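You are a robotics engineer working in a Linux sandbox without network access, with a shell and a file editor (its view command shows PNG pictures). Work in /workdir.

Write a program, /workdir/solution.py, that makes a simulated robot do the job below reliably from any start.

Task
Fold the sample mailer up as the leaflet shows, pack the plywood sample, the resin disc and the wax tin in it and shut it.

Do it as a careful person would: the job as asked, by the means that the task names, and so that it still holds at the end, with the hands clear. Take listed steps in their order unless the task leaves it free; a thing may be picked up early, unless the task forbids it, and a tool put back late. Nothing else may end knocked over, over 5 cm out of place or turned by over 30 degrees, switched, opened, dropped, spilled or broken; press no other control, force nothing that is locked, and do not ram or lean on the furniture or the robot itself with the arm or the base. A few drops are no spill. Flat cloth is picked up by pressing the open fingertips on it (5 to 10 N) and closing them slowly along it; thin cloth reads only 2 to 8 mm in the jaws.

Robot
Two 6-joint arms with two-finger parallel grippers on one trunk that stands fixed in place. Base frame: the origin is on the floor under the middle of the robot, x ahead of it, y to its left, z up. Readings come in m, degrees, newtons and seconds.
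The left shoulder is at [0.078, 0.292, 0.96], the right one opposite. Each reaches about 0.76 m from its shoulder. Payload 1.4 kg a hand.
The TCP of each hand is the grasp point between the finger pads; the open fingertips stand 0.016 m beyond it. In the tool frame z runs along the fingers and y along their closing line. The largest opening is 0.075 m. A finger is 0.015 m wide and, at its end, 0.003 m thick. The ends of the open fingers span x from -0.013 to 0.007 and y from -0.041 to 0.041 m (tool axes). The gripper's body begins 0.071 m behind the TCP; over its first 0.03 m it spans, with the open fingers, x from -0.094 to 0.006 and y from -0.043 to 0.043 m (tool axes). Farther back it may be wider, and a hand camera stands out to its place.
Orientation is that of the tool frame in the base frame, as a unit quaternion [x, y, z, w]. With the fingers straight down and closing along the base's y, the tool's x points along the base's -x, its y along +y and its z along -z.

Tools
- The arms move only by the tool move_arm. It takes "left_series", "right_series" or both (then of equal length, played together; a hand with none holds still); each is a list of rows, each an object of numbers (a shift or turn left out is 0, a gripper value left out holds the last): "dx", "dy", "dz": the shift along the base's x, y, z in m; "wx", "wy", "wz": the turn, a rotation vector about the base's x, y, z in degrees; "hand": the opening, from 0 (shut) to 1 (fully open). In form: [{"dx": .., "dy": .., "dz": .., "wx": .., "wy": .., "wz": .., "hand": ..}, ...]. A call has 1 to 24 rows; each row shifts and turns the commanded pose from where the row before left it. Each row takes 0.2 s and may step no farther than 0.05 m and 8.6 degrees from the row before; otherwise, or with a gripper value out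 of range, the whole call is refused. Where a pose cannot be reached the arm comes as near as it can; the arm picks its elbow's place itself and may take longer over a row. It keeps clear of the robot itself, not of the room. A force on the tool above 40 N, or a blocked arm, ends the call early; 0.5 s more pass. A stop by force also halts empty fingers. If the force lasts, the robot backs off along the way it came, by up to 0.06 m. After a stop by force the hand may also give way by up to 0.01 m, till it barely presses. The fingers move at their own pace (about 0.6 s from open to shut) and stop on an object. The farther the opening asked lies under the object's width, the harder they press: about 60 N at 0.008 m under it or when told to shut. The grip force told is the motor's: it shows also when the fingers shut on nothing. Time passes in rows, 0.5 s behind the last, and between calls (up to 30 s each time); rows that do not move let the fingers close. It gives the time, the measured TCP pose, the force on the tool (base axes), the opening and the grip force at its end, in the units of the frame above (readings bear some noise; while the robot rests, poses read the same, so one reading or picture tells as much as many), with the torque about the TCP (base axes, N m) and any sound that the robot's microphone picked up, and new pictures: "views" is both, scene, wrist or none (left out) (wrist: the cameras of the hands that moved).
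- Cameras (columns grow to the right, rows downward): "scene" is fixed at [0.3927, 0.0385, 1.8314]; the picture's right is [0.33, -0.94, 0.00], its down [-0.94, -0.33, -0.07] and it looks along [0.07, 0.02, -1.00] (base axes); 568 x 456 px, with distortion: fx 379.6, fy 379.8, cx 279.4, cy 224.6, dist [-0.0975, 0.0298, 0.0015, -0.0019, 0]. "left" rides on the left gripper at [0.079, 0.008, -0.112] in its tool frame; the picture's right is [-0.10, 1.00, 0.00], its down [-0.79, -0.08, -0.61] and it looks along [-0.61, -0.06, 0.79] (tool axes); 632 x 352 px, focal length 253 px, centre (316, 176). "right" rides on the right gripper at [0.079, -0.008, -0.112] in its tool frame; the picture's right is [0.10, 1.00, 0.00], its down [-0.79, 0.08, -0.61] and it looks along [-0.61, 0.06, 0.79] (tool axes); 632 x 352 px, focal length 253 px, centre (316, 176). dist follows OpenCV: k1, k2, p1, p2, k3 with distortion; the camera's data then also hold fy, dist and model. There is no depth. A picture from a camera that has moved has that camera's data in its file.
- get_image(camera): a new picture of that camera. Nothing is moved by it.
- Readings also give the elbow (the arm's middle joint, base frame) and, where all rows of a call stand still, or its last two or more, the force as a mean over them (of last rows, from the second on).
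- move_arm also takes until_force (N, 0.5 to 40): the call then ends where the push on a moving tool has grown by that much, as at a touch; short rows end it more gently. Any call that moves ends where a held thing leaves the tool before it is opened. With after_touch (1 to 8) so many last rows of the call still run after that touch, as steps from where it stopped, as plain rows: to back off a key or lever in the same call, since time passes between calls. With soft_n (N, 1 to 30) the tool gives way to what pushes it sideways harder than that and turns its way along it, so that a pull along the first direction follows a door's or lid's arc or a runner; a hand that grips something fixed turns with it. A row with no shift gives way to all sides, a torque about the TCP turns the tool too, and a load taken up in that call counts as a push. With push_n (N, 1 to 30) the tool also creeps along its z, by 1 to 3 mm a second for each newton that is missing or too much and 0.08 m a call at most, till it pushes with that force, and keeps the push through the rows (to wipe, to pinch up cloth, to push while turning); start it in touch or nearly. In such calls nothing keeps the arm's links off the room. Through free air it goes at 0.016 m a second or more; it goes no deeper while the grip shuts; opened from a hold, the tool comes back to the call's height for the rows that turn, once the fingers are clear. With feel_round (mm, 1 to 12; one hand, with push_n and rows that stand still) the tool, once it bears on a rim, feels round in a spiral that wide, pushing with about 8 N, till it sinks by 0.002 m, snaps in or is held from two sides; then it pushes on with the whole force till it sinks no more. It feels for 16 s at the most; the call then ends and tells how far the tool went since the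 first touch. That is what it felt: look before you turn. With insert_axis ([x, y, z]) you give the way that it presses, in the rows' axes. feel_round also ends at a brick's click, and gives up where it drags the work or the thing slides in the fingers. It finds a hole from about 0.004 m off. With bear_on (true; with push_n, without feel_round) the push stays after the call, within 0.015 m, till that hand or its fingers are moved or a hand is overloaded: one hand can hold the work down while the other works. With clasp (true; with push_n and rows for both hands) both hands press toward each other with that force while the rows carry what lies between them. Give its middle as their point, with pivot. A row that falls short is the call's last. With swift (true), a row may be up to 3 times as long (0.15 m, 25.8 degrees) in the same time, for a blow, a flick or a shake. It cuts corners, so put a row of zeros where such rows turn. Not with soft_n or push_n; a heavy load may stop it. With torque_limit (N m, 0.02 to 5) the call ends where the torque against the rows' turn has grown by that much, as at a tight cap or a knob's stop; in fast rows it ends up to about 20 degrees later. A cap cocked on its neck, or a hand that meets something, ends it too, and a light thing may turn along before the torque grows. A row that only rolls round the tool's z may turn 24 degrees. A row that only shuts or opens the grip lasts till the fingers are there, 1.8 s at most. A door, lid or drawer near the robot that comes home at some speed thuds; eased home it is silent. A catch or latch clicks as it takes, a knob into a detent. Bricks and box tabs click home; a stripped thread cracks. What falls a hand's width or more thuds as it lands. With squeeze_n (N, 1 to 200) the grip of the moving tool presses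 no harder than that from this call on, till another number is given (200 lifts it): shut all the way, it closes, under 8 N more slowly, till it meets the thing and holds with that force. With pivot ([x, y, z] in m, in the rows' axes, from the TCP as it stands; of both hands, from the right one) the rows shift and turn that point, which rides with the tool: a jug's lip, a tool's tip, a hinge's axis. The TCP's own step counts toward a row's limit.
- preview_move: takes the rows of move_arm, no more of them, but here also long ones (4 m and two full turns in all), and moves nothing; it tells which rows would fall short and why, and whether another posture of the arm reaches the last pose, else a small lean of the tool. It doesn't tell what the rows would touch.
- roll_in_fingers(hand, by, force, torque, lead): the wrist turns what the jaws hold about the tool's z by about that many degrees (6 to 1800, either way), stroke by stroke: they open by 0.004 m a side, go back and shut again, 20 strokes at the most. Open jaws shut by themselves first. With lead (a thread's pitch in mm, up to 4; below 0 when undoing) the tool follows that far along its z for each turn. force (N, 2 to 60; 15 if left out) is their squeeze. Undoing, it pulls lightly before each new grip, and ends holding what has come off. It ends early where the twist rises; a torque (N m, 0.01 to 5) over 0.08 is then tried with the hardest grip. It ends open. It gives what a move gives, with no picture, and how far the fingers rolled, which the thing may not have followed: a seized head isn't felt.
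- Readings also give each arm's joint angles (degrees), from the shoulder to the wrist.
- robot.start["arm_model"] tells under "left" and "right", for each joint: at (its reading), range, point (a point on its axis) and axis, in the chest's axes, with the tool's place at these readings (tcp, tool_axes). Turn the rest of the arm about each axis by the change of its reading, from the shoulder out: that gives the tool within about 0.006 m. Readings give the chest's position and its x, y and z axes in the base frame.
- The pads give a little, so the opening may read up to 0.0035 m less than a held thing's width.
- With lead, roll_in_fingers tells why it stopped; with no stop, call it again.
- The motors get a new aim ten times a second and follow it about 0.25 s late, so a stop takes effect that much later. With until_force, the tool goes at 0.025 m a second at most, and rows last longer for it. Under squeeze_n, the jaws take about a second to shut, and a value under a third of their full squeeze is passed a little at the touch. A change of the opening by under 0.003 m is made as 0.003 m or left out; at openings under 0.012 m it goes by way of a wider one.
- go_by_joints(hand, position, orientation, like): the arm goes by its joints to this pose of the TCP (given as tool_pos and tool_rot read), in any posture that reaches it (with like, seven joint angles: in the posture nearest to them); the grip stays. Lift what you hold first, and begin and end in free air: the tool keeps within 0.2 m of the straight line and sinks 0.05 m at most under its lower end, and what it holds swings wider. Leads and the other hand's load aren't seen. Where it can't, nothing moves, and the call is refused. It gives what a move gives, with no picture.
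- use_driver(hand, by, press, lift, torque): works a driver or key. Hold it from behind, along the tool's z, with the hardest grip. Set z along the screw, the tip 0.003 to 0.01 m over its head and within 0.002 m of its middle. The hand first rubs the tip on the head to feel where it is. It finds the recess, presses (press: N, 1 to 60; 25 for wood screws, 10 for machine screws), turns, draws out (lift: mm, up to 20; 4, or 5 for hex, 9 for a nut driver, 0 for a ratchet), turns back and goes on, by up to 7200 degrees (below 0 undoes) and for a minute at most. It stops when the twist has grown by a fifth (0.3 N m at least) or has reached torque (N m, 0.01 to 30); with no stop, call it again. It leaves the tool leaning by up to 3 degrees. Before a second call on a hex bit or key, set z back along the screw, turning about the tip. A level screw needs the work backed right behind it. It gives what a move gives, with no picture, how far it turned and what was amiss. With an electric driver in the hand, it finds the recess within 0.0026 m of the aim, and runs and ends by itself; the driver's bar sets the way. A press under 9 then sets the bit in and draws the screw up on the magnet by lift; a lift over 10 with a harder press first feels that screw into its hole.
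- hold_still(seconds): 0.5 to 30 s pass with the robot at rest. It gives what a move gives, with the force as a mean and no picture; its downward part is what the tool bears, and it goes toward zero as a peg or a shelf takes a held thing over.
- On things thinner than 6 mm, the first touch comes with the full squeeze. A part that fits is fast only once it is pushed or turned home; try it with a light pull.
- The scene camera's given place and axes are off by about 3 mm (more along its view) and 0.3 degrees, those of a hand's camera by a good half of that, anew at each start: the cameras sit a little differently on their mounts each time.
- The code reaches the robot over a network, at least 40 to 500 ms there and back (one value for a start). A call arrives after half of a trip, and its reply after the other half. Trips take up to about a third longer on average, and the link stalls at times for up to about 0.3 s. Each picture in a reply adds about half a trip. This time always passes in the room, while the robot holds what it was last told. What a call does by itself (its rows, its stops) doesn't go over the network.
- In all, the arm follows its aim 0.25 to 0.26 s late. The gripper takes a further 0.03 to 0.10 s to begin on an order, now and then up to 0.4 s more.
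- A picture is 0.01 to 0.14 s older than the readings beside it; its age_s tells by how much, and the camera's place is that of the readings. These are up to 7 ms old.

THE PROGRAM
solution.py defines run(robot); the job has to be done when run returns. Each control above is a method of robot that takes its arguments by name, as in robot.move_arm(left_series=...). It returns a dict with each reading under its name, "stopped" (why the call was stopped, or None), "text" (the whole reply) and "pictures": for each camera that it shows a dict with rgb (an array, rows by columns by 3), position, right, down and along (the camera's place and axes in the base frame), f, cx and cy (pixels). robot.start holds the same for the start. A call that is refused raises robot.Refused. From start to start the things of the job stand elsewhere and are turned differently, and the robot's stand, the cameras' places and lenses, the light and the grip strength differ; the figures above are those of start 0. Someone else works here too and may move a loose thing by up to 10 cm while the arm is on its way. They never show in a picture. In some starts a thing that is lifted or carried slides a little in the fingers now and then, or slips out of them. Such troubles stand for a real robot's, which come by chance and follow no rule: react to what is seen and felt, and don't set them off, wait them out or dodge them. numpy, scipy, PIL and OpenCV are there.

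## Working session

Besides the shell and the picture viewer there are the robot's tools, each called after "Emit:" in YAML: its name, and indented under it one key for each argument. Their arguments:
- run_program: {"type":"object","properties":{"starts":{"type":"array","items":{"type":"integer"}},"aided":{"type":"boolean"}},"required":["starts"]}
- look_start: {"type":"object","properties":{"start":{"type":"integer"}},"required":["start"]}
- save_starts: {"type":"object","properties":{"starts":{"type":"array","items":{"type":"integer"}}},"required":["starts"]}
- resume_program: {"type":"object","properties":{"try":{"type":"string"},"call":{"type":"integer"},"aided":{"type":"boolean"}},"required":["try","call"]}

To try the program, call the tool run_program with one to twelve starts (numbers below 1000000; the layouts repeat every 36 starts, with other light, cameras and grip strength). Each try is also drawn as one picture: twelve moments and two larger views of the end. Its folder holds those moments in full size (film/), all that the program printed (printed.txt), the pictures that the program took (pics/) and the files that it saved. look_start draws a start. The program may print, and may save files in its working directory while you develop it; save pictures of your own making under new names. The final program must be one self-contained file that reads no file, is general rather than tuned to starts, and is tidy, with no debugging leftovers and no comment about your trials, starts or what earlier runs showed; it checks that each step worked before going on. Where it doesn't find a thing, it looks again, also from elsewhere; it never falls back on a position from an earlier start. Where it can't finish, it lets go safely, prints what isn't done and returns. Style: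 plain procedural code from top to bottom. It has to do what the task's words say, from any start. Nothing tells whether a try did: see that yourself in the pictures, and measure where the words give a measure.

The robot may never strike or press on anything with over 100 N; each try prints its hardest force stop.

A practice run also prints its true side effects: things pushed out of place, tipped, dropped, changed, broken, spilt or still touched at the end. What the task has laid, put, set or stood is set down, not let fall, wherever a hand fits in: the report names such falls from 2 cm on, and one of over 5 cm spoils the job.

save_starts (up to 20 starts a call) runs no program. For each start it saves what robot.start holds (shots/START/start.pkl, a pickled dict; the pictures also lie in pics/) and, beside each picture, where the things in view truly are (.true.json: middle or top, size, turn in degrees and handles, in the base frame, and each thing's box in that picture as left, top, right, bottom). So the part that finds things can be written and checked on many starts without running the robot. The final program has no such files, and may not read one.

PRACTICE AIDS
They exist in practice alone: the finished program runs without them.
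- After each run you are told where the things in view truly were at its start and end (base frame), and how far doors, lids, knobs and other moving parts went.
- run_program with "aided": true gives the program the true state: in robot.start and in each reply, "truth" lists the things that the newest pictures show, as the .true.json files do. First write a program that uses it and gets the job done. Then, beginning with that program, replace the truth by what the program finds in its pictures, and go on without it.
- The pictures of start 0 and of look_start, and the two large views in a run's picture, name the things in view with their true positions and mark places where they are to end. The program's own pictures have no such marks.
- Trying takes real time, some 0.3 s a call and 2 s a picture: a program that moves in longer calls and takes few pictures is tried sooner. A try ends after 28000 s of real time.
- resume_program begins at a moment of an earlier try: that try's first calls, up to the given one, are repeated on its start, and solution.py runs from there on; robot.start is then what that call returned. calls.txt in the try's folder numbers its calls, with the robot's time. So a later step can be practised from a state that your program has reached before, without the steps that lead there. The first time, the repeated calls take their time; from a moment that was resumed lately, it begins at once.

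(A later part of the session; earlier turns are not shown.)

```bash
cd /workdir && cat src/f_fold.py
```

```text
# ---------------------------------------------------------------- folding

def check(crease, *names, slid=3.0):
    """Looks how a crease stands after it was bent, and where the mailer has slid to."""
    may_have_slid(slid, slid / 2.5)
    look("scene", *names, guesses=[{crease: angle} for angle in range(0, 111, 10)])
    say('check ' + crease); est()
    return folds()[crease]


def stand_by(**places):
    """Takes the hands to places beside the mailer, each given as for at(), and makes sure how the mailer lies."""
    for _ in range(5):
        before = S["x"][POSE].copy()
        move(220, **{hand: way_to(hand, at(hand, *place), 110) for hand, place in places.items()})
        may_have_slid(2, 1)
        if look("scene", *HANDS) < 0.55:
            search_mailer()
        elif not put_right() and abs(S["x"][POSE] - before).max() < 15:
            return
    raise Trouble("the mailer does not stay where the hands can work on it")


def put_right():
    """Moves a mailer that has strayed back to where both hands can work on it; says whether it did."""
    goal = np.array([max(WORK_X, S["edge"] + 60), 0, -90])
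    off = S["x"][POSE] - goal
    astray = abs(off[1]) > 55 or abs(off[2]) > 11
    if folds()["front"] < 15:
        if astray or abs(S["x"][0] - blank_goal()[0]) > 20:
            slide_blank()
            return True
    elif folds()["front"] < 55:
        if abs(off[0]) > 14:
            shove_blank(-off[0])
            return True
    elif astray or not 382 < S["x"][0] < max(430, goal[0] + 16):
        slide_box(goal)
        return True
    return False


def shove_blank(way):
    """Shoves the blank away from the chest, or towards it, by the edges of both side walls."""
    sense = np.sign(way)
    tool, ahead = held(70, 14, 60) if way > 0 else held(90, 30, -90), mailer_frame()[0] @ [0, sense, 0]
    move(**{hand: way_to(hand, at(hand, (190, -60 * sense, 7), tool), 100) for hand in HANDS})
    for hand in HANDS:
        press(hand, 8, 3)
    move(60, **{hand: [shifted(aimed(hand), ahead * (abs(way) + 14) - [0, 0, 2])] for hand in HANDS})
    move(**{hand: [shifted(aimed(hand), -28 * ahead + [0, 0, rise]) for rise in (5, 100)] for hand in HANDS})
    S["x"][0] += way
    check("front", *HANDS, slid=8)


def grip_front(hand, force=24):
    """Takes the front wall between the jaws and presses the box on the table."""
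    tool, y = held(180, 14, 0), -47.5 - 42 * cos(folds()["front"])
    go(hand, at(hand, (63, y - 12, 100), tool, 36), at(hand, (56, y, 72), tool, 36), at(hand, (48, y, 38), tool, 36))
    go(hand, at(hand, (48, y, 38), tool))
    press(hand, force, 5)
    say('front gripped', hand)


def free_front(hand):
    go(hand, shifted(aimed(hand), [0, 0, true_arm(hand)[0][2] - aimed(hand)[0][2]]))
    go(hand, (*aimed(hand)[:2], 30))
    let_go(hand, 55)


def slide_box(goal):
    """Slides the box to a pose by its front wall."""
    hand = "left" if S["x"][1] > 0 else "right"
    move(220, **{OTHER[hand]: way_to(OTHER[hand], aside(OTHER[hand]), 130),
                 hand: way_to(hand, at(hand, (165, -50, 130), held(160, 20, 0), 36), 130)})
    grip_front(hand, 5)
    tip = tip_of(hand)
    S["x"][POSE] = goal
    go(hand, at(hand, tip, held(180, 14, 0)), speed=50)
    free_front(hand)
    go(hand, at(hand, (165, -50, 130), held(160, 20, 0), 36))
    check("front", hand, slid=8)


def poke(hand, name, y, tool, pushes, lift, enough):
    """Gets a flat panel to stand off the table, by a push on its edge and a quick lift through two places."""
    def pad(x, z):
        return at(hand, (x, y, z), tool, 60, -1)

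    edge = 135.5 if name == "wing" else 219.0
    go(hand, pad(edge + 8, 45))
    look(hand)
    for push in pushes:
        go(hand, pad(edge + 7, 5))
        press(hand, 10, 4)
        touch = level = tip_of(hand, -1)[2]
        for depth in (-5, 5, 13, push - 5, push):
            go(hand, pad(edge - depth, level), speed=40)
            level = max(touch - 2.5, level + np.clip((lift_force(hand) - 7) / 5, -1, 2.5))
        say(f'push {push} touch {touch:.1f} level {level:.1f}', hand, finger=-1)
        go(hand, pad(lift[0][0] - push, lift[0][1] + touch), pad(lift[1][0], lift[1][1] + touch), speed=250)
        wait(2)
        say('up', hand, finger=-1)
        go(hand, pad(edge, lift[1][1]), pad(edge + 12, 45))
        expect({hand + " " + name: 16}, 12)
        if name == "top":
            expect({hand + " outer": 2, hand + " inner": 2}, 3)
        may_have_slid(1.5, 0.7)
        look(hand)
        say('free', hand, finger=-1); est()
        if free_edge(hand, "wing" if name == "wing" else "inner", edge)[2] > enough:
            return
    raise Trouble(f"the {hand} {name} does not come up")


def free_edge(hand, panel, x):
    """Where the point of a panel is now that lay at this x when flat."""
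    r, shift = panel_frames(own_folds(hand))["right " + panel]
    return r @ [x, 160 if panel == "wing" else 0, 0] + shift


def lid_tool(angle):
    return held(*[np.interp(angle, [0, 40, 75, 110, 146], values) for values in
                  ([65, 62, 85, 130, 170], [52, 52, 48, 42, 35], [-25, -27, -10, 10, 20])])


def lift_by_wing(hand, crease, angle):
    """Slides a finger under the raised wing to its root, and bends the blank up about a crease that is held down."""
    tool = held(80, 54, -12)

    def root(lift, x=80):
        return at(hand, turn([lift, 0, 0]) @ [x, 165 - crease, 0] + [0, crease, 0], tool)

    go(hand, at(hand, (150, 165, 60), tool), at(hand, (146, 165, 5), tool))
    go(hand, at(hand, (89, 165, 5), tool), speed=60)
    say('wedged', hand)
    go(hand, root(5, 84), *map(root, np.linspace(12, angle, 7)), speed=120)
    wait(3)
    say('lifted', hand)
    go(hand, *map(root, np.linspace(angle, 22, 6)[1:]))
    go(hand, root(18, 150))


def own_folds(hand, **changes):
    """The creases' angles with this hand's end of the box taken as the right one."""
    angles = {name.replace(hand, "right"): angle for name, angle in folds().items() if OTHER[hand] not in name}
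    return {**angles, **{name if name in PANELS else "right " + name.replace("_", " "): angle
                         for name, angle in changes.items()}}


def ear_tool(name, angle):
    if name == "front ear":
        return held(45, 33, -10)
    return held(*[np.interp(angle, [0, 45, 90, 120, 155], values) for values in
                  ([45, 45, 45, 48, 55], [43, 41, 42, 42, 42], [-15, -18, -55, -80, -92])])


def fold_ear(hand, name):
    """Sweeps an ear round till it nearly lies on its wall, so that it springs back to square."""
    def pose(angle, gap=0.0):
        return against(hand, "right " + name, (122, -64 if name == "front ear" else 66),
                       own_folds(hand, **{name: angle}), ear_tool(name, angle), gap)

    r, _ = mailer_frame()
    outward = r @ [-SIDE[hand], 0, 0]
    start = folds()[hand + " " + name]
    go(hand, shifted(pose(start, 10), 50 * outward + [0, 0, 50]), pose(start, 10))
    say('before', hand)
    follow(hand, map(pose, (25, 50, 75, 100, 122, 142, 157, 160)))
    wait(3)
    say('held', hand)
    go(hand, *[pose(angle, 4) for angle in (135, 110, 85, 65)])
    go(hand, shifted(pose(65, 4), 50 * outward + [0, 0, 50]))
    expect({hand + " " + name: 92}, 8)


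def push_front(hand, angles, seconds):
    """Bends the front wall in through these angles."""
    tool = held(180, 38, 0)

    def pose(angle, gap=0.0):
        spot = (38, -46.5 - np.interp(angle, [28, 60, 90], [26, 38, 47]))
        return against(hand, "front", spot, own_folds(hand, front=angle), tool, gap, level=True)

    start = folds()["front"]
    go(hand, shifted(pose(start, 12), [0, 0, 50]), pose(start, 12))
    follow(hand, map(pose, angles), mailer_frame()[0] @ [0, 12 if start < 50 else 3, 0])
    wait(seconds)
    say('held', hand)
    go(hand, *[pose(angle, 4) for angle in (130, 110, 90, 70) if angle < angles[-1]])
    go(hand, at(hand, (100, -100, 90), tool))
    expect({"front": 81}, 4)


def push_back(hand, angles, seconds):
    """Bends the back wall in through these angles, by a push on the far corner of the flap."""
    def pose(angle, gap=0.0):
        bent = np.interp(angle, [start, start + 20], [0, 10 if start < 55 else 4])
        return against(hand, "flap", (64, 215), own_folds(hand, back=angle, lid=bent), lid_tool(angle), gap)

    start, outward = folds()["back"], mailer_frame()[0] @ [-SIDE[hand], 0, 0]
    go(hand, at(hand, (200, 60, 150), lid_tool(start)), shifted(pose(start, 14), 100 * outward), pose(start, 14))
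    follow(hand, map(pose, angles))
    wait(seconds)
    say('held', hand)
    go(hand, *[pose(angle, 4) for angle in (125, 105, 85, 65) if angle < angles[-1]])
    go(hand, shifted(pose(65, 4), 110 * outward))
    expect({"back": 79, "lid": 2}, 4)


def tilted(tilt, lean=30):
    """Jaws across a side wall, the hand tilted outward, and leaning to the front to keep clear of the lid."""
    return turn([0, tilt, 0]) @ held(90, lean, -90)


def crease_side(hand):
    """Stands a side's inner wall up by a push on its edge, and bends it far back, so that it stays square."""
    def pad(x, z, tilt):
        return at(hand, (x, -20, z), tilted(tilt, 26), 70, -1)

    if free_edge(hand, "inner", 219)[2] < 14:
        poke(hand, "top", -20, tilted(6, 26), (24, 26, 28, 28, 30, 32), [(210, 30), (175, 62)], 9)
    x, _, z = free_edge(hand, "inner", 219)
    z = max(6, z - 8)
    go(hand, pad(x + 12, z, 20), pad(x - 3, z, 20))
    go(hand, pad(194, max(z, 26), 20), pad(181, 46, 20), pad(163, 56, 22))
    go(hand, pad(147, 47, 28), pad(129, 41, 32), pad(113, 31, 35), pad(107, 20, 35))
    wait(3)
    say('over', hand, finger=-1)
    go(hand, pad(125, 36, 35), pad(150, 48, 28), pad(180, 45, 10), pad(195, 100, 10))
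    expect({hand + " top": 88, hand + " inner": 5, hand + " outer": 2}, 6)


def raise_side(hand):
    """Lifts the outer wall by the standing inner wall, so that it stays off the table."""
    def grip(outer, opening=0.0):
        tilt = -0.1 * outer
        tip = 98.2 + 58 * cos(outer) + 36 * sin(tilt), -14, 1.3 + 58 * sin(outer) + 36 * cos(tilt)
        return at(hand, tip, tilted(tilt), opening)

    go(hand, shifted(grip(0, 44), [0, 0, 60]), grip(0, 44))
    go(hand, grip(0), squeeze_n=30)
    say('gripped', hand)
    go(hand, *map(grip, (15, 30, 45, 60, 76)))
    wait(2)
    say('raised', hand)
    go(hand, *map(grip, (60, 45)))
    go(hand, grip(45, 50), squeeze_n=200)
    go(hand, at(hand, (135, -15, 125), tilted(0), 46), at(hand, (190, -15, 120), tilted(25), 46))
    expect({hand + " outer": 42, hand + " top": 66, hand + " inner": 0}, 8)


def across(hand, x, z, opening=0.0):
    return at(hand, (x, 0, z), tilted(0, 32), opening)


def roll_side(hand):
    """Takes the side's top between the jaws, rolls it over the ears and squeezes it; False where it is blocked."""
    def jaws(x, z, tilt, opening):
        return at(hand, (x, np.interp(z, [10, 38], [0, -8]) if tilt < 10 else -8 - tilt / 6, z),
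                  tilted(tilt, 32 - tilt / 7), opening, -1)

    go(hand, jaws(215, 50, 52, 54), jaws(176, 18, 52, 54), jaws(150, 15, 52, 54))
    say('before', hand, finger=-1)
    if not follow(hand, [jaws(*values) for values in (
            (134, 28, 52, 54), (115, 43, 52, 54), (100, 48, 50, 54), (99, 48, 38, 54), (100, 44, 20, 52),
            (102, 38, 2, 48), (103, 24, 0, 44), (103, 12, 0, 40))]):
        say('BLOCKED', hand, finger=-1)
        go(hand, across(hand, 100, 95, 54))
        return False
    go(hand, across(hand, 89, 12, 30))
    go(hand, across(hand, 89, 12), squeeze_n=200)
    go(hand, across(hand, 94, 12))
    tab(hand, 'squeezed')
    return True


def drag_inner(hand, wall, squeeze):
    """Draws the inner wall down with the jaws closed lightly across the side."""
    go(hand, across(hand, wall, 30, aimed(hand)[2]))
    go(hand, across(hand, wall, 30), squeeze_n=squeeze)
    for z in (24, 18, 12, 7):
        if not go(hand, across(hand, wall, z), speed=35) or lift_force(hand) > 27:
            break
    tab(hand, f'dragged {squeeze}')
    go(hand, (*aimed(hand)[:2], 20), squeeze_n=200)


def press_top(hand, wall):
    go(hand, across(hand, wall, 20, 30))
    go(hand, at(hand, (wall, -7, 78), tilted(0), 30), at(hand, (wall - 3, -7, 78), tilted(0)))
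    go(hand, at(hand, (wall - 3, -7, 68), tilted(0)))
    press(hand, 14, 4, 16)
    tab(hand, 'pressed')
    go(hand, at(hand, (wall - 3, -7, 80), tilted(0)))
    go(hand, at(hand, (wall, -7, 80), tilted(0), 36), across(hand, wall, 60, 36))


def seat_tab(hand):
    """Works the squeezed inner wall down till its tab clicks into the slot, and then right home."""
    clicks, wall = S["clicks"], tip_of(hand)[0]
    go(hand, across(hand, wall, 12, 20))
    for k, squeeze in enumerate((17, 17, 24, 24)):
        drag_inner(hand, wall, squeeze)
        if k >= 2 and S["clicks"] == clicks:
            press_top(hand, wall)
        if S["clicks"] > clicks:
            drag_inner(hand, wall, 17)
            break
    go(hand, across(hand, wall, max(20, tip_of(hand)[2]), 30))
    tab(hand, 'open')
    go(hand, at(hand, (wall, -7, 78), tilted(0), 30), at(hand, (wall, -10, 90), tilted(0), 30))


def lift_walls(holder, worker):
    """Gives the front and back creases a first bend, lifting the blank by a wing of the lid."""
    pressing, poking = held(120, 24, -45), held(90, 22, -77)
    stand_by(**{holder: ((90, 90, 110), pressing, 60), worker: ((170, 130, 100), poking, 60)})
    if folds()["back"] > 28:
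        return
    hold(holder, (58, 128), pressing)
    poke(worker, "wing", 166, poking, (22, 23, 25, 25, 27, 29), [(130, 22), (101, 36)], 19)
    for crease, y, spot, tool, angle, enough in (("front", -46.5, (-10, -59), held(175, 16, -40), 74, 22),
                                                 ("back", 46.5, (45, 20), held(180, 34, -15), 87, 35)):
        for more in (0, 5, 9):
            go(holder, shifted(aimed(holder), [0, 0, 50]), at(holder, (50, 20, 90), tool))
            hold(holder, spot, tool, 20)
            may_have_slid(2, 1)
            look(worker)
            lift_by_wing(worker, y, angle + more)
            go(holder, shifted(aimed(holder), [0, 0, 12]), speed=15)
            move(**{holder: [shifted(aimed(holder), [0, 0, 50])],
                    worker: [at(worker, (190, 90, 120), held(85, 30, -12))]})
            expect({crease: enough + 7, worker + " wing": 32}, 6)
            if check(crease, holder, worker, slid=10 if crease == "front" else 4) > enough:
                break
        else:
            raise Trouble(f"the {crease} wall does not lift")


def stand_walls(holder, worker):
    """Bends the front wall and then the back wall far in, so that they spring back upright."""
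    for _ in range(3):
        stand_by(**{holder: ((150, 0, 100), held(160, 30, 0)), worker: ((190, -20, 110), held(130, 33, 0))})
        hold(holder, (45, 22), held(180, 30, 0), 30)
        go(worker, at(worker, (110, -112, 90), held(180, 36, 0)))
        may_have_slid(2, 1)
        look(worker)
        start = folds()["front"]
        push_front(worker, [start + 6, *[a for a in (48, 62, 77, 92, 107, 122, 136, 148, 150) if a > start + 10]], 8)
        let_go(holder, 70)
        if check("front", worker) > 75:
            break
    else:
        raise Trouble("the front wall does not stand")
    for _ in range(3):
        stand_by(**{holder: ((150, 15, 110), held(120, 30, -5)), worker: ((200, -20, 120), held(130, 36, 0))})
        hold(holder, (150, 25), held(90, 30, -5), 28)
        start = folds()["back"]
        push_back(worker, [start + 10, *[a for a in (70, 90, 108, 124, 136, 143) if a > start + 15]], 8)
        let_go(holder, 70)
        if check("back", holder) > 74:
            return
    raise Trouble("the back wall does not stand")


def hold_bottom(holder, worker):
    """Presses the box down from inside, at the end that is not worked on."""
    tool = held(90, 31, -65)
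    stand_by(**{holder: ((190, -22, 115), tool), worker: ((200, 0, 110), held(60, 35, -10))})
    go(holder, at(holder, (55, -18, 110), tool))
    hold(holder, (48, -2), tool, 25)
    may_have_slid(1, 0.5)


def leave_bottom(holder):
    tool = held(90, 31, -65)
    go(holder, *[at(holder, place, tool) for place in ((48, -4, 30), (50, -8, 80), (55, -18, 110), (190, -22, 115))])


def fold_ears(worker):
    hold_bottom(OTHER[worker], worker)
    for name in ("back ear", "front ear"):
        for _ in range(3):
            fold_ear(worker, name)
            expect({wall: folds()[wall] for wall in ("front", "back")}, 4)
            if check(worker + " " + name, worker, slid=1) > 72:
                break
        else:
            raise Trouble(f"the {worker} {name} does not stay in")
    go(worker, at(worker, (200, 0, 110), held(60, 35, -10)))
    leave_bottom(OTHER[worker])


def square_walls(worker):
    """Nudges the front and back walls upright again, so that the ears lie where the side walls will come."""
    go(worker, at(worker, (200, 0, 130), held(70, 38, -10)))
    push_back(worker, (78, 88, 92), 1.5)
    go(worker, at(worker, (200, 0, 130), held(120, 38, 0)), at(worker, (130, -90, 110), held(180, 38, 0)))
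    push_front(worker, (82, 89, 92), 1.5)
    go(worker, at(worker, (200, -40, 110), held(130, 20, 0)))
    say('squared')


def check_side(hand):
    """Looks how far a side has got: the angles of its outer wall and its top."""
    names = [hand + " " + name for name in ("outer", "top", "inner")]
    go(hand, at(hand, (190, -15, 110), tilted(15), 60))
    may_have_slid(1.5, 0.7)
    look(hand, "scene", guesses=[dict(zip(names, angles)) for angles in (
        (0, 0, 0), (2, 25, 4), (2, 55, 5), (2, 88, 5), (20, 75, 3), (45, 55, 3), (46, 58, 58), (89, 72, 104))])
    say('side'); est()
    return folds()[names[0]], folds()[names[1]]


def lock_side(worker):
    """Stands a side's outer wall up and rolls its inner wall in, till the tab clicks or two tries have failed."""
    def of(*names):
        return [worker + " " + name for name in names]

    hold_bottom(OTHER[worker], worker)
    clicks, rolls, nudges = S["clicks"], 0, 0
    for _ in range(11):
        outer, top = check_side(worker)
        if outer < 28 and top < 62:
            crease_side(worker)
        elif outer < 28:
            raise_side(worker)
        elif not S["locked"] and nudges <= rolls + (folds()["back"] < 77):
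            square_walls(worker)
            nudges += 1
        else:
            rolls += 1
            if roll_side(worker):
                seat_tab(worker)
            expect(dict(zip(of("outer", "top", "inner"), (89, 72, 104))), 8)
            if S["clicks"] > clicks or rolls == 2:
                break
    if S["clicks"] > clicks:
        S["locked"].append(worker)
        expect(dict.fromkeys(of("outer", "top", "inner", "front ear", "back ear"), 90), 2)
        expect({"front": 88, "back": 87.5}, 2)
        go(worker, at(worker, (170, -10, 110), tilted(15)))
    else:
        check_side(worker)
    leave_bottom(OTHER[worker])
    may_have_slid(4, 1.5)
    expect({hand + " wing": folds()[hand + " wing"] for hand in HANDS}, 6)
    look("scene", *HANDS)
    say(f'locked {S["locked"]}'); est()


def lock_sides():
    """Locks both sides. One that will not click is tried again after the other, which squares the walls."""
    for worker in HANDS * 3:
        if worker not in S["locked"]:
            lock_side(worker)
    if len(S["locked"]) < 2:
        raise Trouble("a side wall's tab does not click into its slot")
```

```bash
cd /workdir && cat src/g_pack.py src/h_shut.py src/y_main.py src/z_debug.py; cat f.sh
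```

```text
# ---------------------------------------------------------------- packing

PLACE_IN_BOX = {PLY: (53, 0), DISC: (-53, 19), TIN: (-7, -10)}
TRAIL = 3.0


def in_box(place):
    """A place on the table, with its yaw, in the mailer's frame."""
    r, origin = mailer_frame()
    return np.array([*(r.T @ ([*place[:2], TABLE] - origin))[:2], wrap(2 * (place[2] - S["x"][POSE][2])) / 2])


def look_in_box(hand, items):
    """Looks into the box from its end, and notes where these items lie in it, as far as they are seen there."""
    travel(hand, at(hand, (50, -38, 110), held(180, 17, -90), 75), 110)
    may_have_slid(2, 1)
    look(hand)
    view = shoot(hand)
    for item in items:
        score, place = find_in_box(item, view)
        say(f'in box {item} {score:.2f} {in_box(place)}')
        if score > 0.45 and (abs(in_box(place)[:2]) < (80, 35)).all():
            S["packed"][item] = in_box(place)
    things()
    go(hand, at(hand, (190, -45, 110), held(130, 20, -45), 70))


def place_for(item):
    """The place in the box, near the usual one, where the item and the fingers keep clear of what lies there."""
    half = SIZE[item][0] / 2
    outline = np.vstack([footprint(item, 0), [[s * (half + 8), y] for s in (1, -1) for y in (-10, 8)]])
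    others = [np.float32(footprint(other, yaw) + [x, y]) for other, (x, y, yaw) in S["packed"].items()]

    def merit(place):
        room = [-cv2.pointPolygonTest(other, tuple(point), True) for other in others for point in outline + place]
        return min([5, *room]) - 0.04 * np.linalg.norm(place - np.array(PLACE_IN_BOX[item]))

    ys = [y for y in range(-13, 20) if SIZE[item][1] / 2 - 37 <= y <= 41 - SIZE[item][1] / 2]
    return max([PLACE_IN_BOX[item], *[(x, y) for x in range(-55, 56, 2) for y in ys[::2]]], key=merit)


def slide_in_fingers(item):
    """How far ahead of the fingertips the item sits. The disc is seen too nearly edge on for that."""
    hand = HAND_FOR[item]
    if item == DISC:
        return 0.0
    tip = true_arm(hand)[0] + true_arm(hand)[1] @ TIP
    score, place = find_item(item, shoot(hand), tip, 24, tip_height(hand) - S["grasp height"])
    ahead = (in_box(place) - in_box(tip))[1]
    say(f'in hand {item} {score:.2f} {ahead:.1f}', hand)
    return ahead if score > 0.4 and abs(ahead) > 5 else 0.0


def put_in(item):
    """Carries the item in the hand into the box and sets it down there; False if that does not work out."""
    hand, lean, low = HAND_FOR[item], PACKING_LEAN[item], S["grasp height"]
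    beside, tool, _ = at(hand, (300, -18, 0), tilted(0, lean))
    carry(item, beside + tool @ TIP, tool)
    go(hand, at(hand, (185, -18, low + 29), tilted(0, lean)))
    may_have_slid(2, 1)
    look(hand)
    ahead = slide_in_fingers(item)
    things()
    if not holds(item) or abs(ahead) > 14:
        return False
    x, y = np.array(place_for(item)) * [-SIDE[hand], 1] - [TRAIL, ahead]
    tool = tilted(-np.sign(x) * np.interp(abs(x), [30, 50], [0, 11]), lean)
    go(hand, at(hand, (160, -18, low + 79), tool), at(hand, (x, -12, low + 79), tool))
    for shift in (0, 4, -4, 7):
        go(hand, at(hand, (x + shift, y, low + 69), tool))
        if not holds(item):
            return False
        follow(hand, [at(hand, (x + shift, y, low + z), tool) for z in (49, 29, 17, 9)], speed=70)
        say(f'lowered at {x + shift:.0f} {y:.0f}', hand)
        if tip_of(hand)[2] < low + 14:
            break
    else:
        go(hand, at(hand, (x, y, low + 69), tool), at(hand, (x, -12, low + 79), tool),
           at(hand, (185, -18, low + 79), tool))
        return False
    release(item, 6)
    say('released', hand)
    (x, y, _), opening = tip_of(hand), aimed(hand)[2]
    go(hand, at(hand, (x, y, 45), tool, opening), at(hand, (x, y - 4, 90), tool, opening), speed=90)
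    go(hand, at(hand, (max(x, 30), -35, 110), tilted(0, 25), opening))
    return True


def pack(item):
    hand = HAND_FOR[item]
    for _ in range(6):
        if pick(item, [PACKING_LEAN[item]]) is None:
            park(item)
            continue
        if not put_in(item) and holds(item):
            beside, tool, _ = at(hand, (300, -18, 0), tilted(0, PACKING_LEAN[item]))
            if set_down(item, [*(beside + tool @ TIP)[:2], S["x"][POSE][2]], tool):
                continue
        go(hand, (*aimed(hand)[:2], SIZE[item][0] + 6), squeeze_n=200)
        S["carried"] = None
        look_in_box(hand, [*S["packed"], item])
        if item in S["packed"]:
            del S["items"][item]
            go(hand, aside(hand), speed=250)
            return
        search_items([item])
    raise Trouble(f"the {item} cannot be packed")


# ---------------------------------------------------------------- shutting

SHUT_HEIGHT = 63.0


def fold_wing(hand):
    """Sweeps a wing forward with one finger, till the jaws can pinch it against the lid."""
    tool = held(180, 55, 0)
    r, shift = panel_frames(folds())["lid"]
    _, lid, z = r @ [0, 156, CARD / 2] + shift

    def front_pad(x, y):
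        return at(hand, (x, lid + y, z), tool, max(0, 14 - y), 1)

    go(hand, at(hand, (175, 20, 130), held(160, 50, 0)), at(hand, (160, lid + 30, z), held(165, 55, 0)), front_pad(117, 30))
    say('behind', hand, finger=1)
    follow(hand, [front_pad(*place) for place in ((117, -5), (113, -22), (102, -34), (86, -39), (70, -36), (60, -28))])
    go(hand, at(hand, (58, lid - 4, z), tool, 42))
    go(hand, at(hand, (58, lid - 4, z), tool, 13))
    wait(3)
    say('pinched', hand)
    go(hand, at(hand, (58, lid - 4, z), tool, 42))
    go(hand, front_pad(66, -36), front_pad(110, -40), at(hand, (165, 0, 130), held(160, 50, 0), 54))
    expect({hand + " wing": 94}, 8)


def on_lid(panel, y, lid, flap, x=0.0, depth=0.0):
    """Where a point of the lid or the flap is at these angles; depth counts from the outer face inward."""
    r, shift = panel_frames({"back": np.interp(lid, [-6, 0, 9], [85, 89, 91]), "lid": lid, "flap": flap})[panel]
    return r @ [x, y, depth] + shift


def bend_flap(hand):
    """Grips the flap by its corner and turns it forward, while the lid is kept from coming along."""
    def grip(lid, flap, opening=0.0, out=0.0):
        tip = on_lid("flap", 219 + 0.5 * out, lid, flap, 58 + 0.87 * out, CARD / 2)
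        return at(hand, tip, turn([lid + flap - 2, 0, 0]) @ held(180, 58, 0), opening)

    lid, flap = folds()["lid"], folds()["flap"]
    go(hand, at(hand, (150, 20, 190), held(165, 50, 0), 40), grip(lid, flap, 40, 50), grip(lid, flap, 40))
    go(hand, grip(lid, flap))
    say('flap gripped', hand)
    follow(hand, [grip(*angles) for angles in ((-3, 20), (-7, 42), (-11, 62), (-14, 82)) if angles[1] > flap])
    wait(3)
    say('flap bent', hand)
    go(hand, grip(-12, 64), grip(-4, 48))
    go(hand, grip(-4, 48, 24))
    go(hand, grip(-4, 48, 24, 60))
    expect({"lid": -3, "flap": 47}, 6)


def shut_lid(hand):
    """Pinches the flap's crease, leads the flap in behind the front wall and presses; True if the lid goes home."""
    def tool(pitch):
        return turn([pitch, 0, 0]) @ held(180, 10, 0)

    def pinch(lid, flap, pitch, slack, gap=0.0):
        opening = min(52, 35 * sin(flap) / cos(lid - pitch) + 2 + slack) if flap > 90 else 52
        return at(hand, on_lid("flap", 194.3 + 35, lid, flap, 22, -gap), tool(pitch), opening, 1)

    def push(lid, pitch, opening):
        return at(hand, on_lid("lid", 166, lid, 90, 22), tool(pitch), opening, -1)

    for _ in range(3):
        before, above = S["x"][POSE].copy(), shifted(pinch(folds()["lid"], folds()["flap"], 14, 0, 14), [0, 0, 22])
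        go(hand, at(hand, (120, 60, 215), held(170, 35, -45), 52), above)
        may_have_slid(2, 1)
        look("scene", *HANDS)
        say('above flap'); est()
        if abs(S["x"][POSE] - before).max() < 10:
            break
    lid, flap = folds()["lid"], folds()["flap"]
    go(hand, pinch(lid, flap, 14, 0, 14))
    follow(hand, [pinch(*values) for values in (
        (lid, flap, 12, 0), (4, 62, 10, 0), (8, 82, 8, 0), (10, 100, 6, 12), (11, 114, 5, 7), (13, 126, 5, 0),
        (24, 126, 12, 0), (35, 126, 19, 0), (45, 126, 25, 0), (54, 126, 30, 0), (62, 124, 33, 0))], speed=80)
    go(hand, push(68, 15, 44), push(74, 0, 50), speed=80)
    say('in', hand)
    go(hand, push(82, 0, 50), push(88, 0, 50), speed=60)
    say('down', hand)
    for force in (15, 26):
        press(hand, force, 4)
        height = tip_of(hand, -1)[2]
        say('pressed', hand, finger=-1)
        if height < SHUT_HEIGHT:
            break
    wait(3)
    let_go(hand, 50)
    return height < SHUT_HEIGHT


def fold_wings_and_flap():
    beside = ((165, -40, 130), held(160, 30, 0), 30)
    for holder, worker in (HANDS[::-1], HANDS):
        stand_by(left=beside, right=beside)
        grip_front(holder)
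        for _ in range(3):
            fold_wing(worker)
            if check(worker + " wing", worker) > 85:
                break
        else:
            raise Trouble(f"the {worker} wing does not stay in")
        free_front(holder)
    for _ in range(3):
        stand_by(left=beside, right=beside)
        grip_front("left")
        bend_flap("right")
        free_front("left")
        go("left", at("left", (190, -40, 130), held(150, 30, 0), 60))
        if check("flap", *HANDS, slid=4) > 32:
            return
    raise Trouble("the flap does not stay bent")


def shut_box():
    for _ in range(3):
        home = shut_lid("right")
        expect({"lid": 91, "flap": 88, "back": 91} if home else {"lid": 73, "flap": 102, "back": 91}, 4)
        move(200, **{hand: way_to(hand, at(hand, (190, -20, 130), held(160, 30, 0), 60), 130) for hand in HANDS})
        may_have_slid(6, 3)
        look("scene", *HANDS, guesses=[{"lid": lid, "flap": flap} for lid in range(0, 81, 10) for flap in (45, 75)])
        say('shut'); est()
        if home and folds()["lid"] > 82:
            return
    raise Trouble("the lid does not stay shut")


# ---------------------------------------------------------------- the job

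def begin(robot):
    start_state()
    S.update(robot=robot, reply=robot.start, items={}, packed={}, locked=[], carried=None, clicks=0)
    S["sent"] = {hand: (*read_pose(hand), 75.0) for hand in HANDS}


def arrange():
    survey()
    note('edge', S['edge']); say('surveyed'); est(); things()
    for item in sorted(SIZE, key=lambda item: S["items"][item][0]):
        if abs(S["items"][item][1]) < 350:
            park(item)
    slide_blank()
    say('placed'); est(); things()


def pack_all():
    for item in SIZE:
        if item not in S["packed"]:
            pack(item)


def withdraw():
    """Lets go of whatever the hands hold, and takes them out of the way."""
    wait(0.5)
    S["sent"] = {hand: (*read_pose(hand), S["sent"][hand][2]) for hand in HANDS}
    item = S["carried"]
    if item and holds(item):
        hand, place = HAND_FOR[item], S["items"][item]
        heading, lean = grasp_for(item, place, (PACKING_LEAN[item], 15, 0)) or (0, 0)
        tool = held(heading, lean, heading + 180)
        travel(hand, pose_at(place, 40, tool), 90)
        set_down(item, place, tool)
    for hand in HANDS:
        go(hand, (*aimed(hand)[:2], max(30, aimed(hand)[2])), squeeze_n=200)
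        travel(hand, aside(hand), 130)


STAGES = [("laying out the blank", arrange),
          ("creasing the front and back walls", lambda: lift_walls("right", "left")),
          ("standing them up", lambda: stand_walls("right", "left")),
          ("folding in the left ears", lambda: fold_ears("left")),
          ("folding in the right ears", lambda: fold_ears("right")),
          ("locking the side walls", lock_sides),
          ("packing the samples", pack_all),
          ("folding the wings and the flap", fold_wings_and_flap),
          ("shutting the lid", shut_box)]


def attempt(step):
    """Runs a step; returns what went wrong, or None."""
    try:
        step()
    except (Trouble, S["robot"].Refused) as error:
        note('TROUBLE', error)
        return str(error)
    return None


def run(robot):
    begin(robot)
    for k, (_, stage) in enumerate(STAGES):
        note('== stage', k)
        trouble = attempt(stage)
        if trouble:
            attempt(withdraw)
            trouble = attempt(stage)
        if trouble:
            attempt(withdraw)
            print(f"Stopped because {trouble}. Not done: {'; '.join(name for name, _ in STAGES[k:])}.")
            return
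        checkpoint()
    attempt(withdraw)
    print("The mailer is folded, packed and shut.")
# ==== development only
import pickle, copy, time, os
np.set_printoptions(precision=1, suppress=True, linewidth=220)
LOG=[]; MOVES=[]; T0=time.time()
import builtins, traceback
_out=open('debug.txt','w')
def print(*a,**k):
    builtins.print(*a,file=_out,flush=True)
    if str(a[0]).startswith(('Stopped','The mailer')): builtins.print(*a)
SHORT={'front wall':'front','back wall':'back','lid':'lid','tuck flap':'flap'}
for _h in HANDS:
    SHORT.update({_h+' '+a:_h+' '+b for a,b in (('front ear','front ear'),('back ear','back ear'),('lid wing','wing'),('outer wall','outer'),('wall top','top'),('inner wall','inner'))})
def abbr(n): return ''.join(w[0] for w in n.split()).upper() if ' ' in n else n
def truth_of(r):
    T={k:t for k,(n,t) in S.get('T',{}).items() if n>S['n']-3}
    T.update({t['name']:t for t in (r.get('truth') or []) if t['name'] not in T or S.get('last',0)>=S['T'][t['name']][0]})
    return T,{SHORT[k[14:]]:t['now'] for k,t in T.items() if k[14:] in SHORT}
def say(tag,*hands,**kw):
    r=S['reply']; T,A=truth_of(r); m=T.get('sample mailer')
    print(f"#{S.get('n',0)} {r['time']:.0f}s/{time.time()-T0:.0f} {tag}",*[f"{h[0].upper()} {tip_of(h,kw.get('finger',0))} F{np.array(r[h+'_force'])} o{r[h+'_opening']*1000:.0f}" for h in hands],
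          ' '.join(f"{abbr(k)}={A[k]:.1f}" for k in CREASES if k in A and abs(A[k])>=0.3), (f"M{np.array(m['centre'])*1000} {m['yaw']:.0f} t{m['tilt']}" if m else ''),flush=True)
def est(tag=''):
    sd=np.sqrt(np.diag(S['cov']))[FOLDS]
    print('   est',tag,S['x'][POSE],' '.join(f"{abbr(k)}={a:.0f}~{s:.0f}" for (k,a),s in zip(folds().items(),sd) if abs(a)>=2),flush=True)
_take=take
def take(reply):
    S['n']=S['last']=S.get('n',0)+1
    extra=[x for x in reply['text'].split('\n') if x and not x.startswith(('left_','right_','time','chest','stops so far')) and 'joints allow' not in x]
    if any('as much as was asked' in x for x in extra): pass
    elif extra or reply['stopped']: print('   !!',S['n'],[x[:260] for x in extra] or reply['stopped'],flush=True)
    MOVES.append((S['n'],copy.deepcopy(S['sent']),{k:v for k,v in reply.items() if k!='pictures'},S['x'].copy()))
    return _take(reply)
_use=use_picture
def use_picture(name,picture):
    before=(S['x'].copy(),S['cov'].copy(),dict(S['grey']))
    share=_use(name,picture)
    LOG.append(dict(n=S['n'],name=name,picture=picture,reply={k:v for k,v in S['reply'].items() if k!='pictures'},before=before,x=S['x'].copy(),share=share))
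    if share<0.7: print('   pic',S['n'],name,round(share,2))
    return share
def note(*a): print('   ',*a,flush=True)
def merge(r):
    """keeps the newest truth of each thing"""
    if r.get('truth'):
        for t in r['truth']: S.setdefault('T',{})[t['name']]=(S['n'],t)
def photo(name):
    r=S['robot'].get_image(camera=name); S['n']=S.get('n',0)+1; merge(r)
    if 'click' in r['text']: print('   !! click in picture'); S['clicks']+=r['text'].count('click')
    return r['pictures'][name]
def shoot(name):
    picture=photo(name)
    LOG.append(dict(n=S['n'],name=name,picture=picture,reply={k:v for k,v in S['reply'].items() if k!='pictures'},x=S['x'].copy(),shot=True,grey=dict(S['grey'])))
    return view_of(name,picture)
def things():
    T=truth_of(S['reply'])[0]
    print('   true',*[f"{n[:3]} {np.array(T[n]['centre'])*1000} y{T[n]['yaw']:.0f} t{T[n].get('tilt')}" for n in SIZE if n in T],'| est',*[f"{n[:3]} {p}" for n,p in S['items'].items()],flush=True)
def checkpoint():
    pickle.dump({k:v for k,v in S.items() if k!='robot'},open(f"state_{S['n']}.pkl",'wb')); print('   checkpoint',S['n'],flush=True)
def restore(robot,path):
    S.update(pickle.load(open(path,'rb'))); S['robot']=robot; S['reply']=dict(S['reply'],**{k:v for k,v in robot.start.items() if k!='pictures'}) if 'left_tool_pos' in robot.start else S['reply']
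def aided_start(robot):
    start_state(); S.update(robot=robot,reply=robot.start,pictures={},n=0)
    S['sent']={h:(*read_pose(h),75.0) for h in HANDS}
    m=truth_of(robot.start)[0]['sample mailer']
    for j,v in enumerate([m['centre'][0]*1000,m['centre'][1]*1000,m['yaw']]): reset(j,v,0.6)
def snap(*names):
    for n in names: photo(n)
_run=run
def run(robot):
    try: experiment(robot)
    except Exception: print('Stopped by',traceback.format_exc()[-900:])
    finally: pickle.dump(LOG,open('log.pkl','wb')); pickle.dump(MOVES,open('moves.pkl','wb'))
def sync():
    """aided: take mailer pose and folds from the truth"""
    T,A=truth_of(S['reply']); m=T.get('sample mailer')
    if m:
        for j,v in enumerate([m['centre'][0]*1000,m['centre'][1]*1000,m['yaw']]): reset(j,v,0.6)
    expect(A,0.5)
def rewind(robot,run,state,n):
    """state of an earlier checkpoint, with the commands and estimate of call n of that run"""
    restore(robot,f'/workdir/runs/{state}')
    m=[m for m in pickle.load(open(f'/workdir/runs/{run}/moves.pkl','rb')) if m[0]<=n][-1]
    S['sent'],S['x'],S['n']=m[1],m[3],n
    if 'left_tool_pos' not in robot.start or robot.start['time']==0: S['reply']=m[2]
def tab(hand,tag):
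    A=truth_of(S['reply'])[1]; o,t,i=[A.get(hand+' '+k,np.nan) for k in('outer','top','inner')]; r=S['reply']
    print(f"#{S['n']} {tag} fr={A.get('front',np.nan):.1f} bk={A.get('back',np.nan):.1f} O={o:.1f} T={t:.1f} I={i:.1f} tab x={98.2+58*cos(o)+6.9*cos(o+t)+59.2*cos(o+t+i):.2f} z={1.3+58*sin(o)+6.9*sin(o+t)+59.2*sin(o+t+i):.2f} open {r[hand+'_opening']*1000:.1f} grip {r[hand+'_grip_force']:.0f} F{np.array(r[hand+'_force'])} tip {tip_of(hand)}",flush=True)
def full(hand,tag,cams=('scene','left','right')):
    A={}
    for c in cams: snap(c); A.update(truth_of(S['reply'])[1])
    o,t,i=[A.get(hand+' '+k,np.nan) for k in('outer','top','inner')]; r=S['reply']
    print(f"#{S['n']} {tag} O={o:.1f} T={t:.1f} I={i:.1f} x={98.2+58*cos(o)+6.9*cos(o+t)+59.2*cos(o+t+i):.1f} fr={A.get('front',np.nan):.1f} bk={A.get('back',np.nan):.1f}",*[f"| {h[0]} {tip_of(h)} F{np.array(r[h+'_force'])} o{r[h+'_opening']*1000:.1f} g{r[h+'_grip_force']:.0f}" for h in (hand,OTHER[hand])],flush=True)
#!/bin/bash
# f.sh RUN START FROM TO [drop-regex]: lines between two stage marks
sed -n "/== stage $3/,/== stage $4/p" runs/$1_start$2/debug.txt | sed -E "s/ (${5:-xxx})=[-0-9.~]+//g; s/np\.(float|int)64//g" | cut -c1-${W:-200}
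```

```bash
cd /workdir && cp -r src src_v067 && W=230 ./f.sh 067 21 7 8 'LFE|RFE|LBE|RBE|LO|RO' | head -90
```

```text
    == stage 7
#687 746s/1569 front gripped R [ 47.3 -49.6  39.2] F[-1.  -1.5 23.8] o2 front=89.5 back=68.0 lid=1.8 LW=55.7 LT=93.2 LI=86.1 RT=93.4 RI=85.9 M[401.   9. 741.] -93 t0
#688 749s/1576 behind L [115.6 114.5 101.4] F[ 5.7 -0.2 -2. ] o0 front=89.6 back=68.0 lid=1.8 flap=1.3 LW=55.7 LT=93.2 RT=93.4 RI=85.9 M[401.   9. 742.] -93 t0
#697 761s/1615 pinched L [ 65.9  86.  102.6] F[-1.6  6.4  2.5] o11 front=89.4 lid=11.5 flap=0.9 LW=172.0 LT=93.2 LI=86.1 RT=93.4 RI=85.9 M[406.   5. 741.] -97 t0
#701 765s/1631 check left wing front=89.7 back=68.5 LW=100.2 LT=93.2 LI=86.1 RT=93.4 RI=85.9 M[406.   6. 742.] -97 t0
   est  [402.2  14.5 -95.2] front=89~0 back=72~0 lid=-2~0 LW=100~2 LT=90~2 LI=90~2 RW=-3~1 RT=90~2 RI=90~2
#714 777s/1658 front gripped L [ 48.8 -47.6  36.6] F[-1.5  2.1 23.1] o2 front=89.9 back=68.5 lid=2.9 LW=100.2 LT=93.2 LI=86.1 RT=93.4 RI=85.9 M[406.   8. 741.] -95 t0
#715 779s/1666 behind R [116.6 110.2 104.8] F[ 5.3  0.3 -0.9] o0 front=90.0 back=68.5 lid=2.9 LW=100.2 LT=93.2 LI=86.1 RW=-1.1 RT=93.4 M[406.   7. 741.] -95 t0
#724 792s/1704 pinched R [ 69.5  91.4 103. ] F[ 2.3 -9.4  5.4] o14 front=89.6 lid=8.5 LT=93.2 LI=86.1 RW=137.8 RT=93.4 RI=85.9 M[414.  12. 741.] -90 t0
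#728 795s/1718 check right wing front=89.8 back=69.1 LW=100.1 LT=93.2 LI=86.1 RW=78.5 RT=93.4 RI=85.9 M[413.  12. 742.] -90 t0
   est  [407.7  18.1 -88.7] front=90~0 back=71~0 LW=100~1 LT=89~2 LI=90~2 RW=92~8 RT=89~2 RI=90~2
#742 808s/1748 front gripped L [ 47.5 -47.6  37.5] F[-3.3  3.5 22.1] o2 front=90.0 back=69.1 lid=3.0 LW=100.1 LT=93.2 LI=86.1 RW=78.5 RT=93.4 M[412.  10. 741.] -92 t0
#744 811s/1758 flap gripped R [ 56.6  51.3 175. ] F[ 3.2  0.4 -0.2] o0 front=90.1 back=69.1 lid=3.0 flap=0.9 LW=100.1 LT=93.2 LI=86.1 RW=78.5 RT=93.4 M[412.  10. 741.] -92 t0
#749 819s/1782 flap bent R [ 58.3  59.  155.1] F[-0.7 -0.8  2.3] o0 front=90.1 back=69.1 lid=3.0 flap=0.9 LW=100.1 LT=93.1 LI=86.1 RW=78.4 RT=93.4 M[412.  10. 742.] -92 t0
#759 827s/1803 check flap lid=3.0 flap=0.9 LW=100.1 LT=93.1 LI=86.1 RW=78.4 RT=93.4 M[413.  10. 741.] -92 t0
   est  [410.   17.9 -90.2] front=90~0 back=71~0 lid=-6~1 flap=20~2 LW=99~1 LT=89~2 LI=90~2 RW=93~5 RT=89~2 RI=90~2
#771 838s/1829 front gripped L [ 47.9 -47.7  37.3] F[-1.6  1.1 27.3] o2 front=90.2 back=69.1 lid=3.0 LW=100.1 LT=93.1 LI=86.1 RW=78.4 RT=93.4 M[414.  10. 742.] -92 t0
#773 842s/1840 flap gripped R [ 55.8  52.2 176.2] F[-2.3  0.3 -0.4] o0 front=90.2 back=69.1 lid=3.0 flap=0.8 LW=100.1 LT=93.1 LI=86.2 RW=78.4 RT=93.4 M[414.  10. 742.] -92 t0
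#778 849s/1862 flap bent R [ 58.3  58.1 154.1] F[ 0.1 -0.2  0.8] o0 front=90.2 back=69.0 lid=3.0 flap=0.8 LW=100.1 LT=93.1 LI=86.2 RW=78.4 RT=93.4 M[414.  10. 742.] -92 t0
#788 857s/1882 check flap lid=3.0 flap=0.8 LW=100.1 LT=93.1 LI=86.2 RW=78.4 RT=93.3 M[414.  10. 741.] -92 t0
   est  [411.6  17.7 -90.2] front=90~0 back=71~0 lid=-6~1 flap=19~2 LW=99~1 LT=89~2 LI=90~2 RW=99~4 RT=88~2 RI=90~2
#799 868s/1904 front gripped L [ 47.5 -48.2  37.2] F[-4.4  4.  24.1] o2 front=90.2 back=69.0 lid=2.9 LW=100.1 LT=93.1 LI=86.2 RW=78.4 RT=93.3 M[415.  10. 741.] -92 t0
#801 871s/1914 flap gripped R [ 58.2  53.8 175.3] F[-2.9 -0.5  0. ] o0 front=90.3 back=69.0 lid=2.9 flap=0.8 LW=100.0 LT=93.1 LI=86.2 RW=78.4 RT=93.3 M[415.   9. 741.] -92 t0
#806 879s/1935 flap bent R [ 57.7  58.3 155. ] F[ 0.8 -0.1  0.2] o0 front=90.3 back=69.0 lid=2.9 flap=0.8 LW=100.0 LT=93.1 LI=86.2 RW=78.4 RT=93.3 M[415.   9. 742.] -92 t0
#816 887s/1957 check flap lid=2.9 flap=0.8 LW=100.0 LT=93.1 LI=86.2 RW=78.4 RT=93.3 M[415.   9. 741.] -92 t0
   est  [412.9  17.2 -90.2] front=90~0 back=71~0 lid=-5~1 flap=18~2 LW=99~1 LT=89~2 LI=90~2 RW=101~3 RT=88~2 RI=91~2
    TROUBLE the flap does not stay bent
#833 906s/1995 front gripped R [ 49.7 -48.9  37. ] F[ 0.2 -0.1 24.2] o3 front=90.1 back=69.0 LW=100.0 LT=93.1 LI=86.2 RW=78.4 RT=93.3 RI=86.0 M[415.   9. 742.] -92 t0
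#834 908s/2003 behind L [118.3 115.5 103.8] F[ 7.1  0.9 -0.7] o0 front=90.1 back=69.0 lid=2.9 LW=100.0 LT=93.1 RW=78.4 RT=93.3 RI=86.0 M[415.   9. 742.] -92 t0
#843 920s/2041 pinched L [ 62.6  82.1 103.1] F[-1.9  3.8  0.8] o13 front=89.8 lid=11.7 flap=4.0 LW=171.1 LT=93.1 LI=86.2 RT=93.3 RI=86.0 M[419.   7. 742.] -94 t0
#847 923s/2055 check left wing front=89.9 back=69.0 LW=102.1 LT=93.1 LI=86.2 RW=78.3 RT=93.3 RI=86.0 M[419.   7. 742.] -94 t0
   est  [416.   16.4 -93.1] front=90~0 back=71~0 flap=10~1 LW=101~2 LT=89~2 LI=90~2 RW=100~3 RT=87~2 RI=91~2
#861 936s/2084 front gripped L [ 48.3 -48.1  39.2] F[-2.8  2.9 22.2] o3 front=90.0 back=69.0 lid=3.3 LW=102.0 LT=93.1 LI=86.2 RW=78.3 RT=93.3 M[419.   8. 741.] -94 t0
#862 938s/2091 behind R [116.8 112.9 103.4] F[ 7.3 -0.1 -0.7] o0 front=90.0 back=69.0 lid=3.3 LW=102.0 LT=93.1 LI=86.2 RW=78.3 RT=93.3 M[419.   8. 742.] -94 t0
#871 951s/2134 pinched R [ 67.   85.1 103.6] F[ 1.5 -4.9  2.4] o12 front=89.7 lid=12.0 flap=0.9 LT=93.1 LI=86.2 RW=168.5 RT=93.3 RI=86.0 M[424.  11. 742.] -90 t0
#875 954s/2147 check right wing front=89.9 back=69.2 LW=102.0 LT=93.1 LI=86.2 RW=97.1 RT=93.3 RI=86.0 M[424.  11. 742.] -90 t0
   est  [421.7  18.4 -89. ] front=90~0 back=71~0 flap=7~1 LW=101~1 LT=88~2 LI=90~2 RW=94~8 RT=87~2 RI=91~2
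#889 967s/2175 front gripped L [ 49.1 -47.5  38.8] F[-0.6 -0.6 24.8] o3 front=90.0 back=69.1 lid=3.0 LW=102.0 LT=93.1 LI=86.2 RW=97.1 RT=93.3 M[423.   9. 742.] -92 t0
#891 970s/2185 flap gripped R [ 58.9  45.6 175.3] F[2.3 0.5 0.2] o0 front=90.0 back=69.1 lid=3.0 flap=0.9 LW=102.0 LT=93.1 LI=86.2 RW=97.1 RT=93.3 M[423.   9. 742.] -92 t0
#896 978s/2209 flap bent R [ 57.8  58.  155.3] F[0.2 0.2 1.3] o0 front=90.0 back=69.1 lid=3.0 flap=0.9 LW=102.0 LT=93.1 LI=86.2 RW=97.1 RT=93.3 M[423.   9. 742.] -92 t0
#906 986s/2229 check flap lid=3.0 flap=0.9 LW=102.0 LT=93.1 LI=86.2 RW=97.1 RT=93.3 M[423.   9. 741.] -92 t0
   est  [420.4  17.8 -90.5] front=90~0 back=70~0 flap=11~2 LW=101~1 LT=88~2 LI=90~2 RW=96~5 RT=86~2 RI=91~2
#918 998s/2256 front gripped L [ 49.2 -48.7  38.2] F[-0.1  0.4 25.4] o3 front=90.0 back=69.1 lid=3.0 LW=101.9 LT=93.1 LI=86.2 RW=97.1 RT=93.3 M[423.   9. 742.] -92 t0
#920 1001s/2266 flap gripped R [ 59.   44.8 174.9] F[-1.4  0.5  1.1] o0 front=90.0 back=69.1 lid=3.0 flap=0.9 LW=101.9 LT=93.1 LI=86.2 RW=97.1 RT=93.3 M[423.   9. 742.] -92 t0
#925 1009s/2291 flap bent R [ 58.5  57.8 155.3] F[ 0.1 -0.6  1. ] o0 front=90.0 back=69.1 lid=2.9 flap=0.8 LW=101.9 LT=93.0 LI=86.2 RW=97.1 RT=93.3 M[424.   9. 742.] -92 t0
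#935 1016s/2313 check flap lid=2.9 flap=0.8 LW=101.9 LT=93.0 LI=86.2 RW=97.1 RT=93.3 RI=86.0 M[424.   9. 741.] -92 t0
   est  [421.2  17.6 -90.5] front=90~0 back=70~0 flap=12~2 LW=101~1 LT=88~2 LI=90~2 RW=97~3 RT=86~2 RI=91~2
#947 1028s/2340 front gripped L [ 49.6 -49.5  37.9] F[-4.4  4.1 23.3] o3 front=90.1 back=69.1 lid=2.9 LW=101.9 LT=93.0 LI=86.2 RW=97.1 RT=93.3 M[423.   9. 741.] -92 t0
#949 1032s/2350 flap gripped R [ 59.4  45.4 175.5] F[ 0.5 -0.1  1.3] o0 front=90.2 back=69.0 lid=2.9 flap=0.8 LW=101.9 LT=93.0 LI=86.2 RW=97.1 RT=93.3 M[423.   9. 741.] -92 t0
#954 1040s/2374 flap bent R [ 58.5  58.  154.8] F[ 0.9 -0.3  1.8] o0 front=90.2 back=69.0 lid=2.9 flap=0.8 LW=101.9 LT=93.0 LI=86.2 RW=97.1 RT=93.3 M[423.   9. 742.] -92 t0
#964 1047s/2396 check flap lid=2.9 flap=0.8 LW=101.9 LT=93.0 LI=86.3 RW=97.1 RT=93.3 M[423.   8. 741.] -92 t0
   est  [420.9  17.2 -90.4] front=90~0 back=70~0 lid=-3~1 flap=15~2 LW=101~1 LT=87~2 LI=91~2 RW=100~3 RT=86~2 RI=91~2
    TROUBLE the flap does not stay bent
Stopped because the flap does not stay bent. Not done: folding the wings and the flap; shutting the lid.
```

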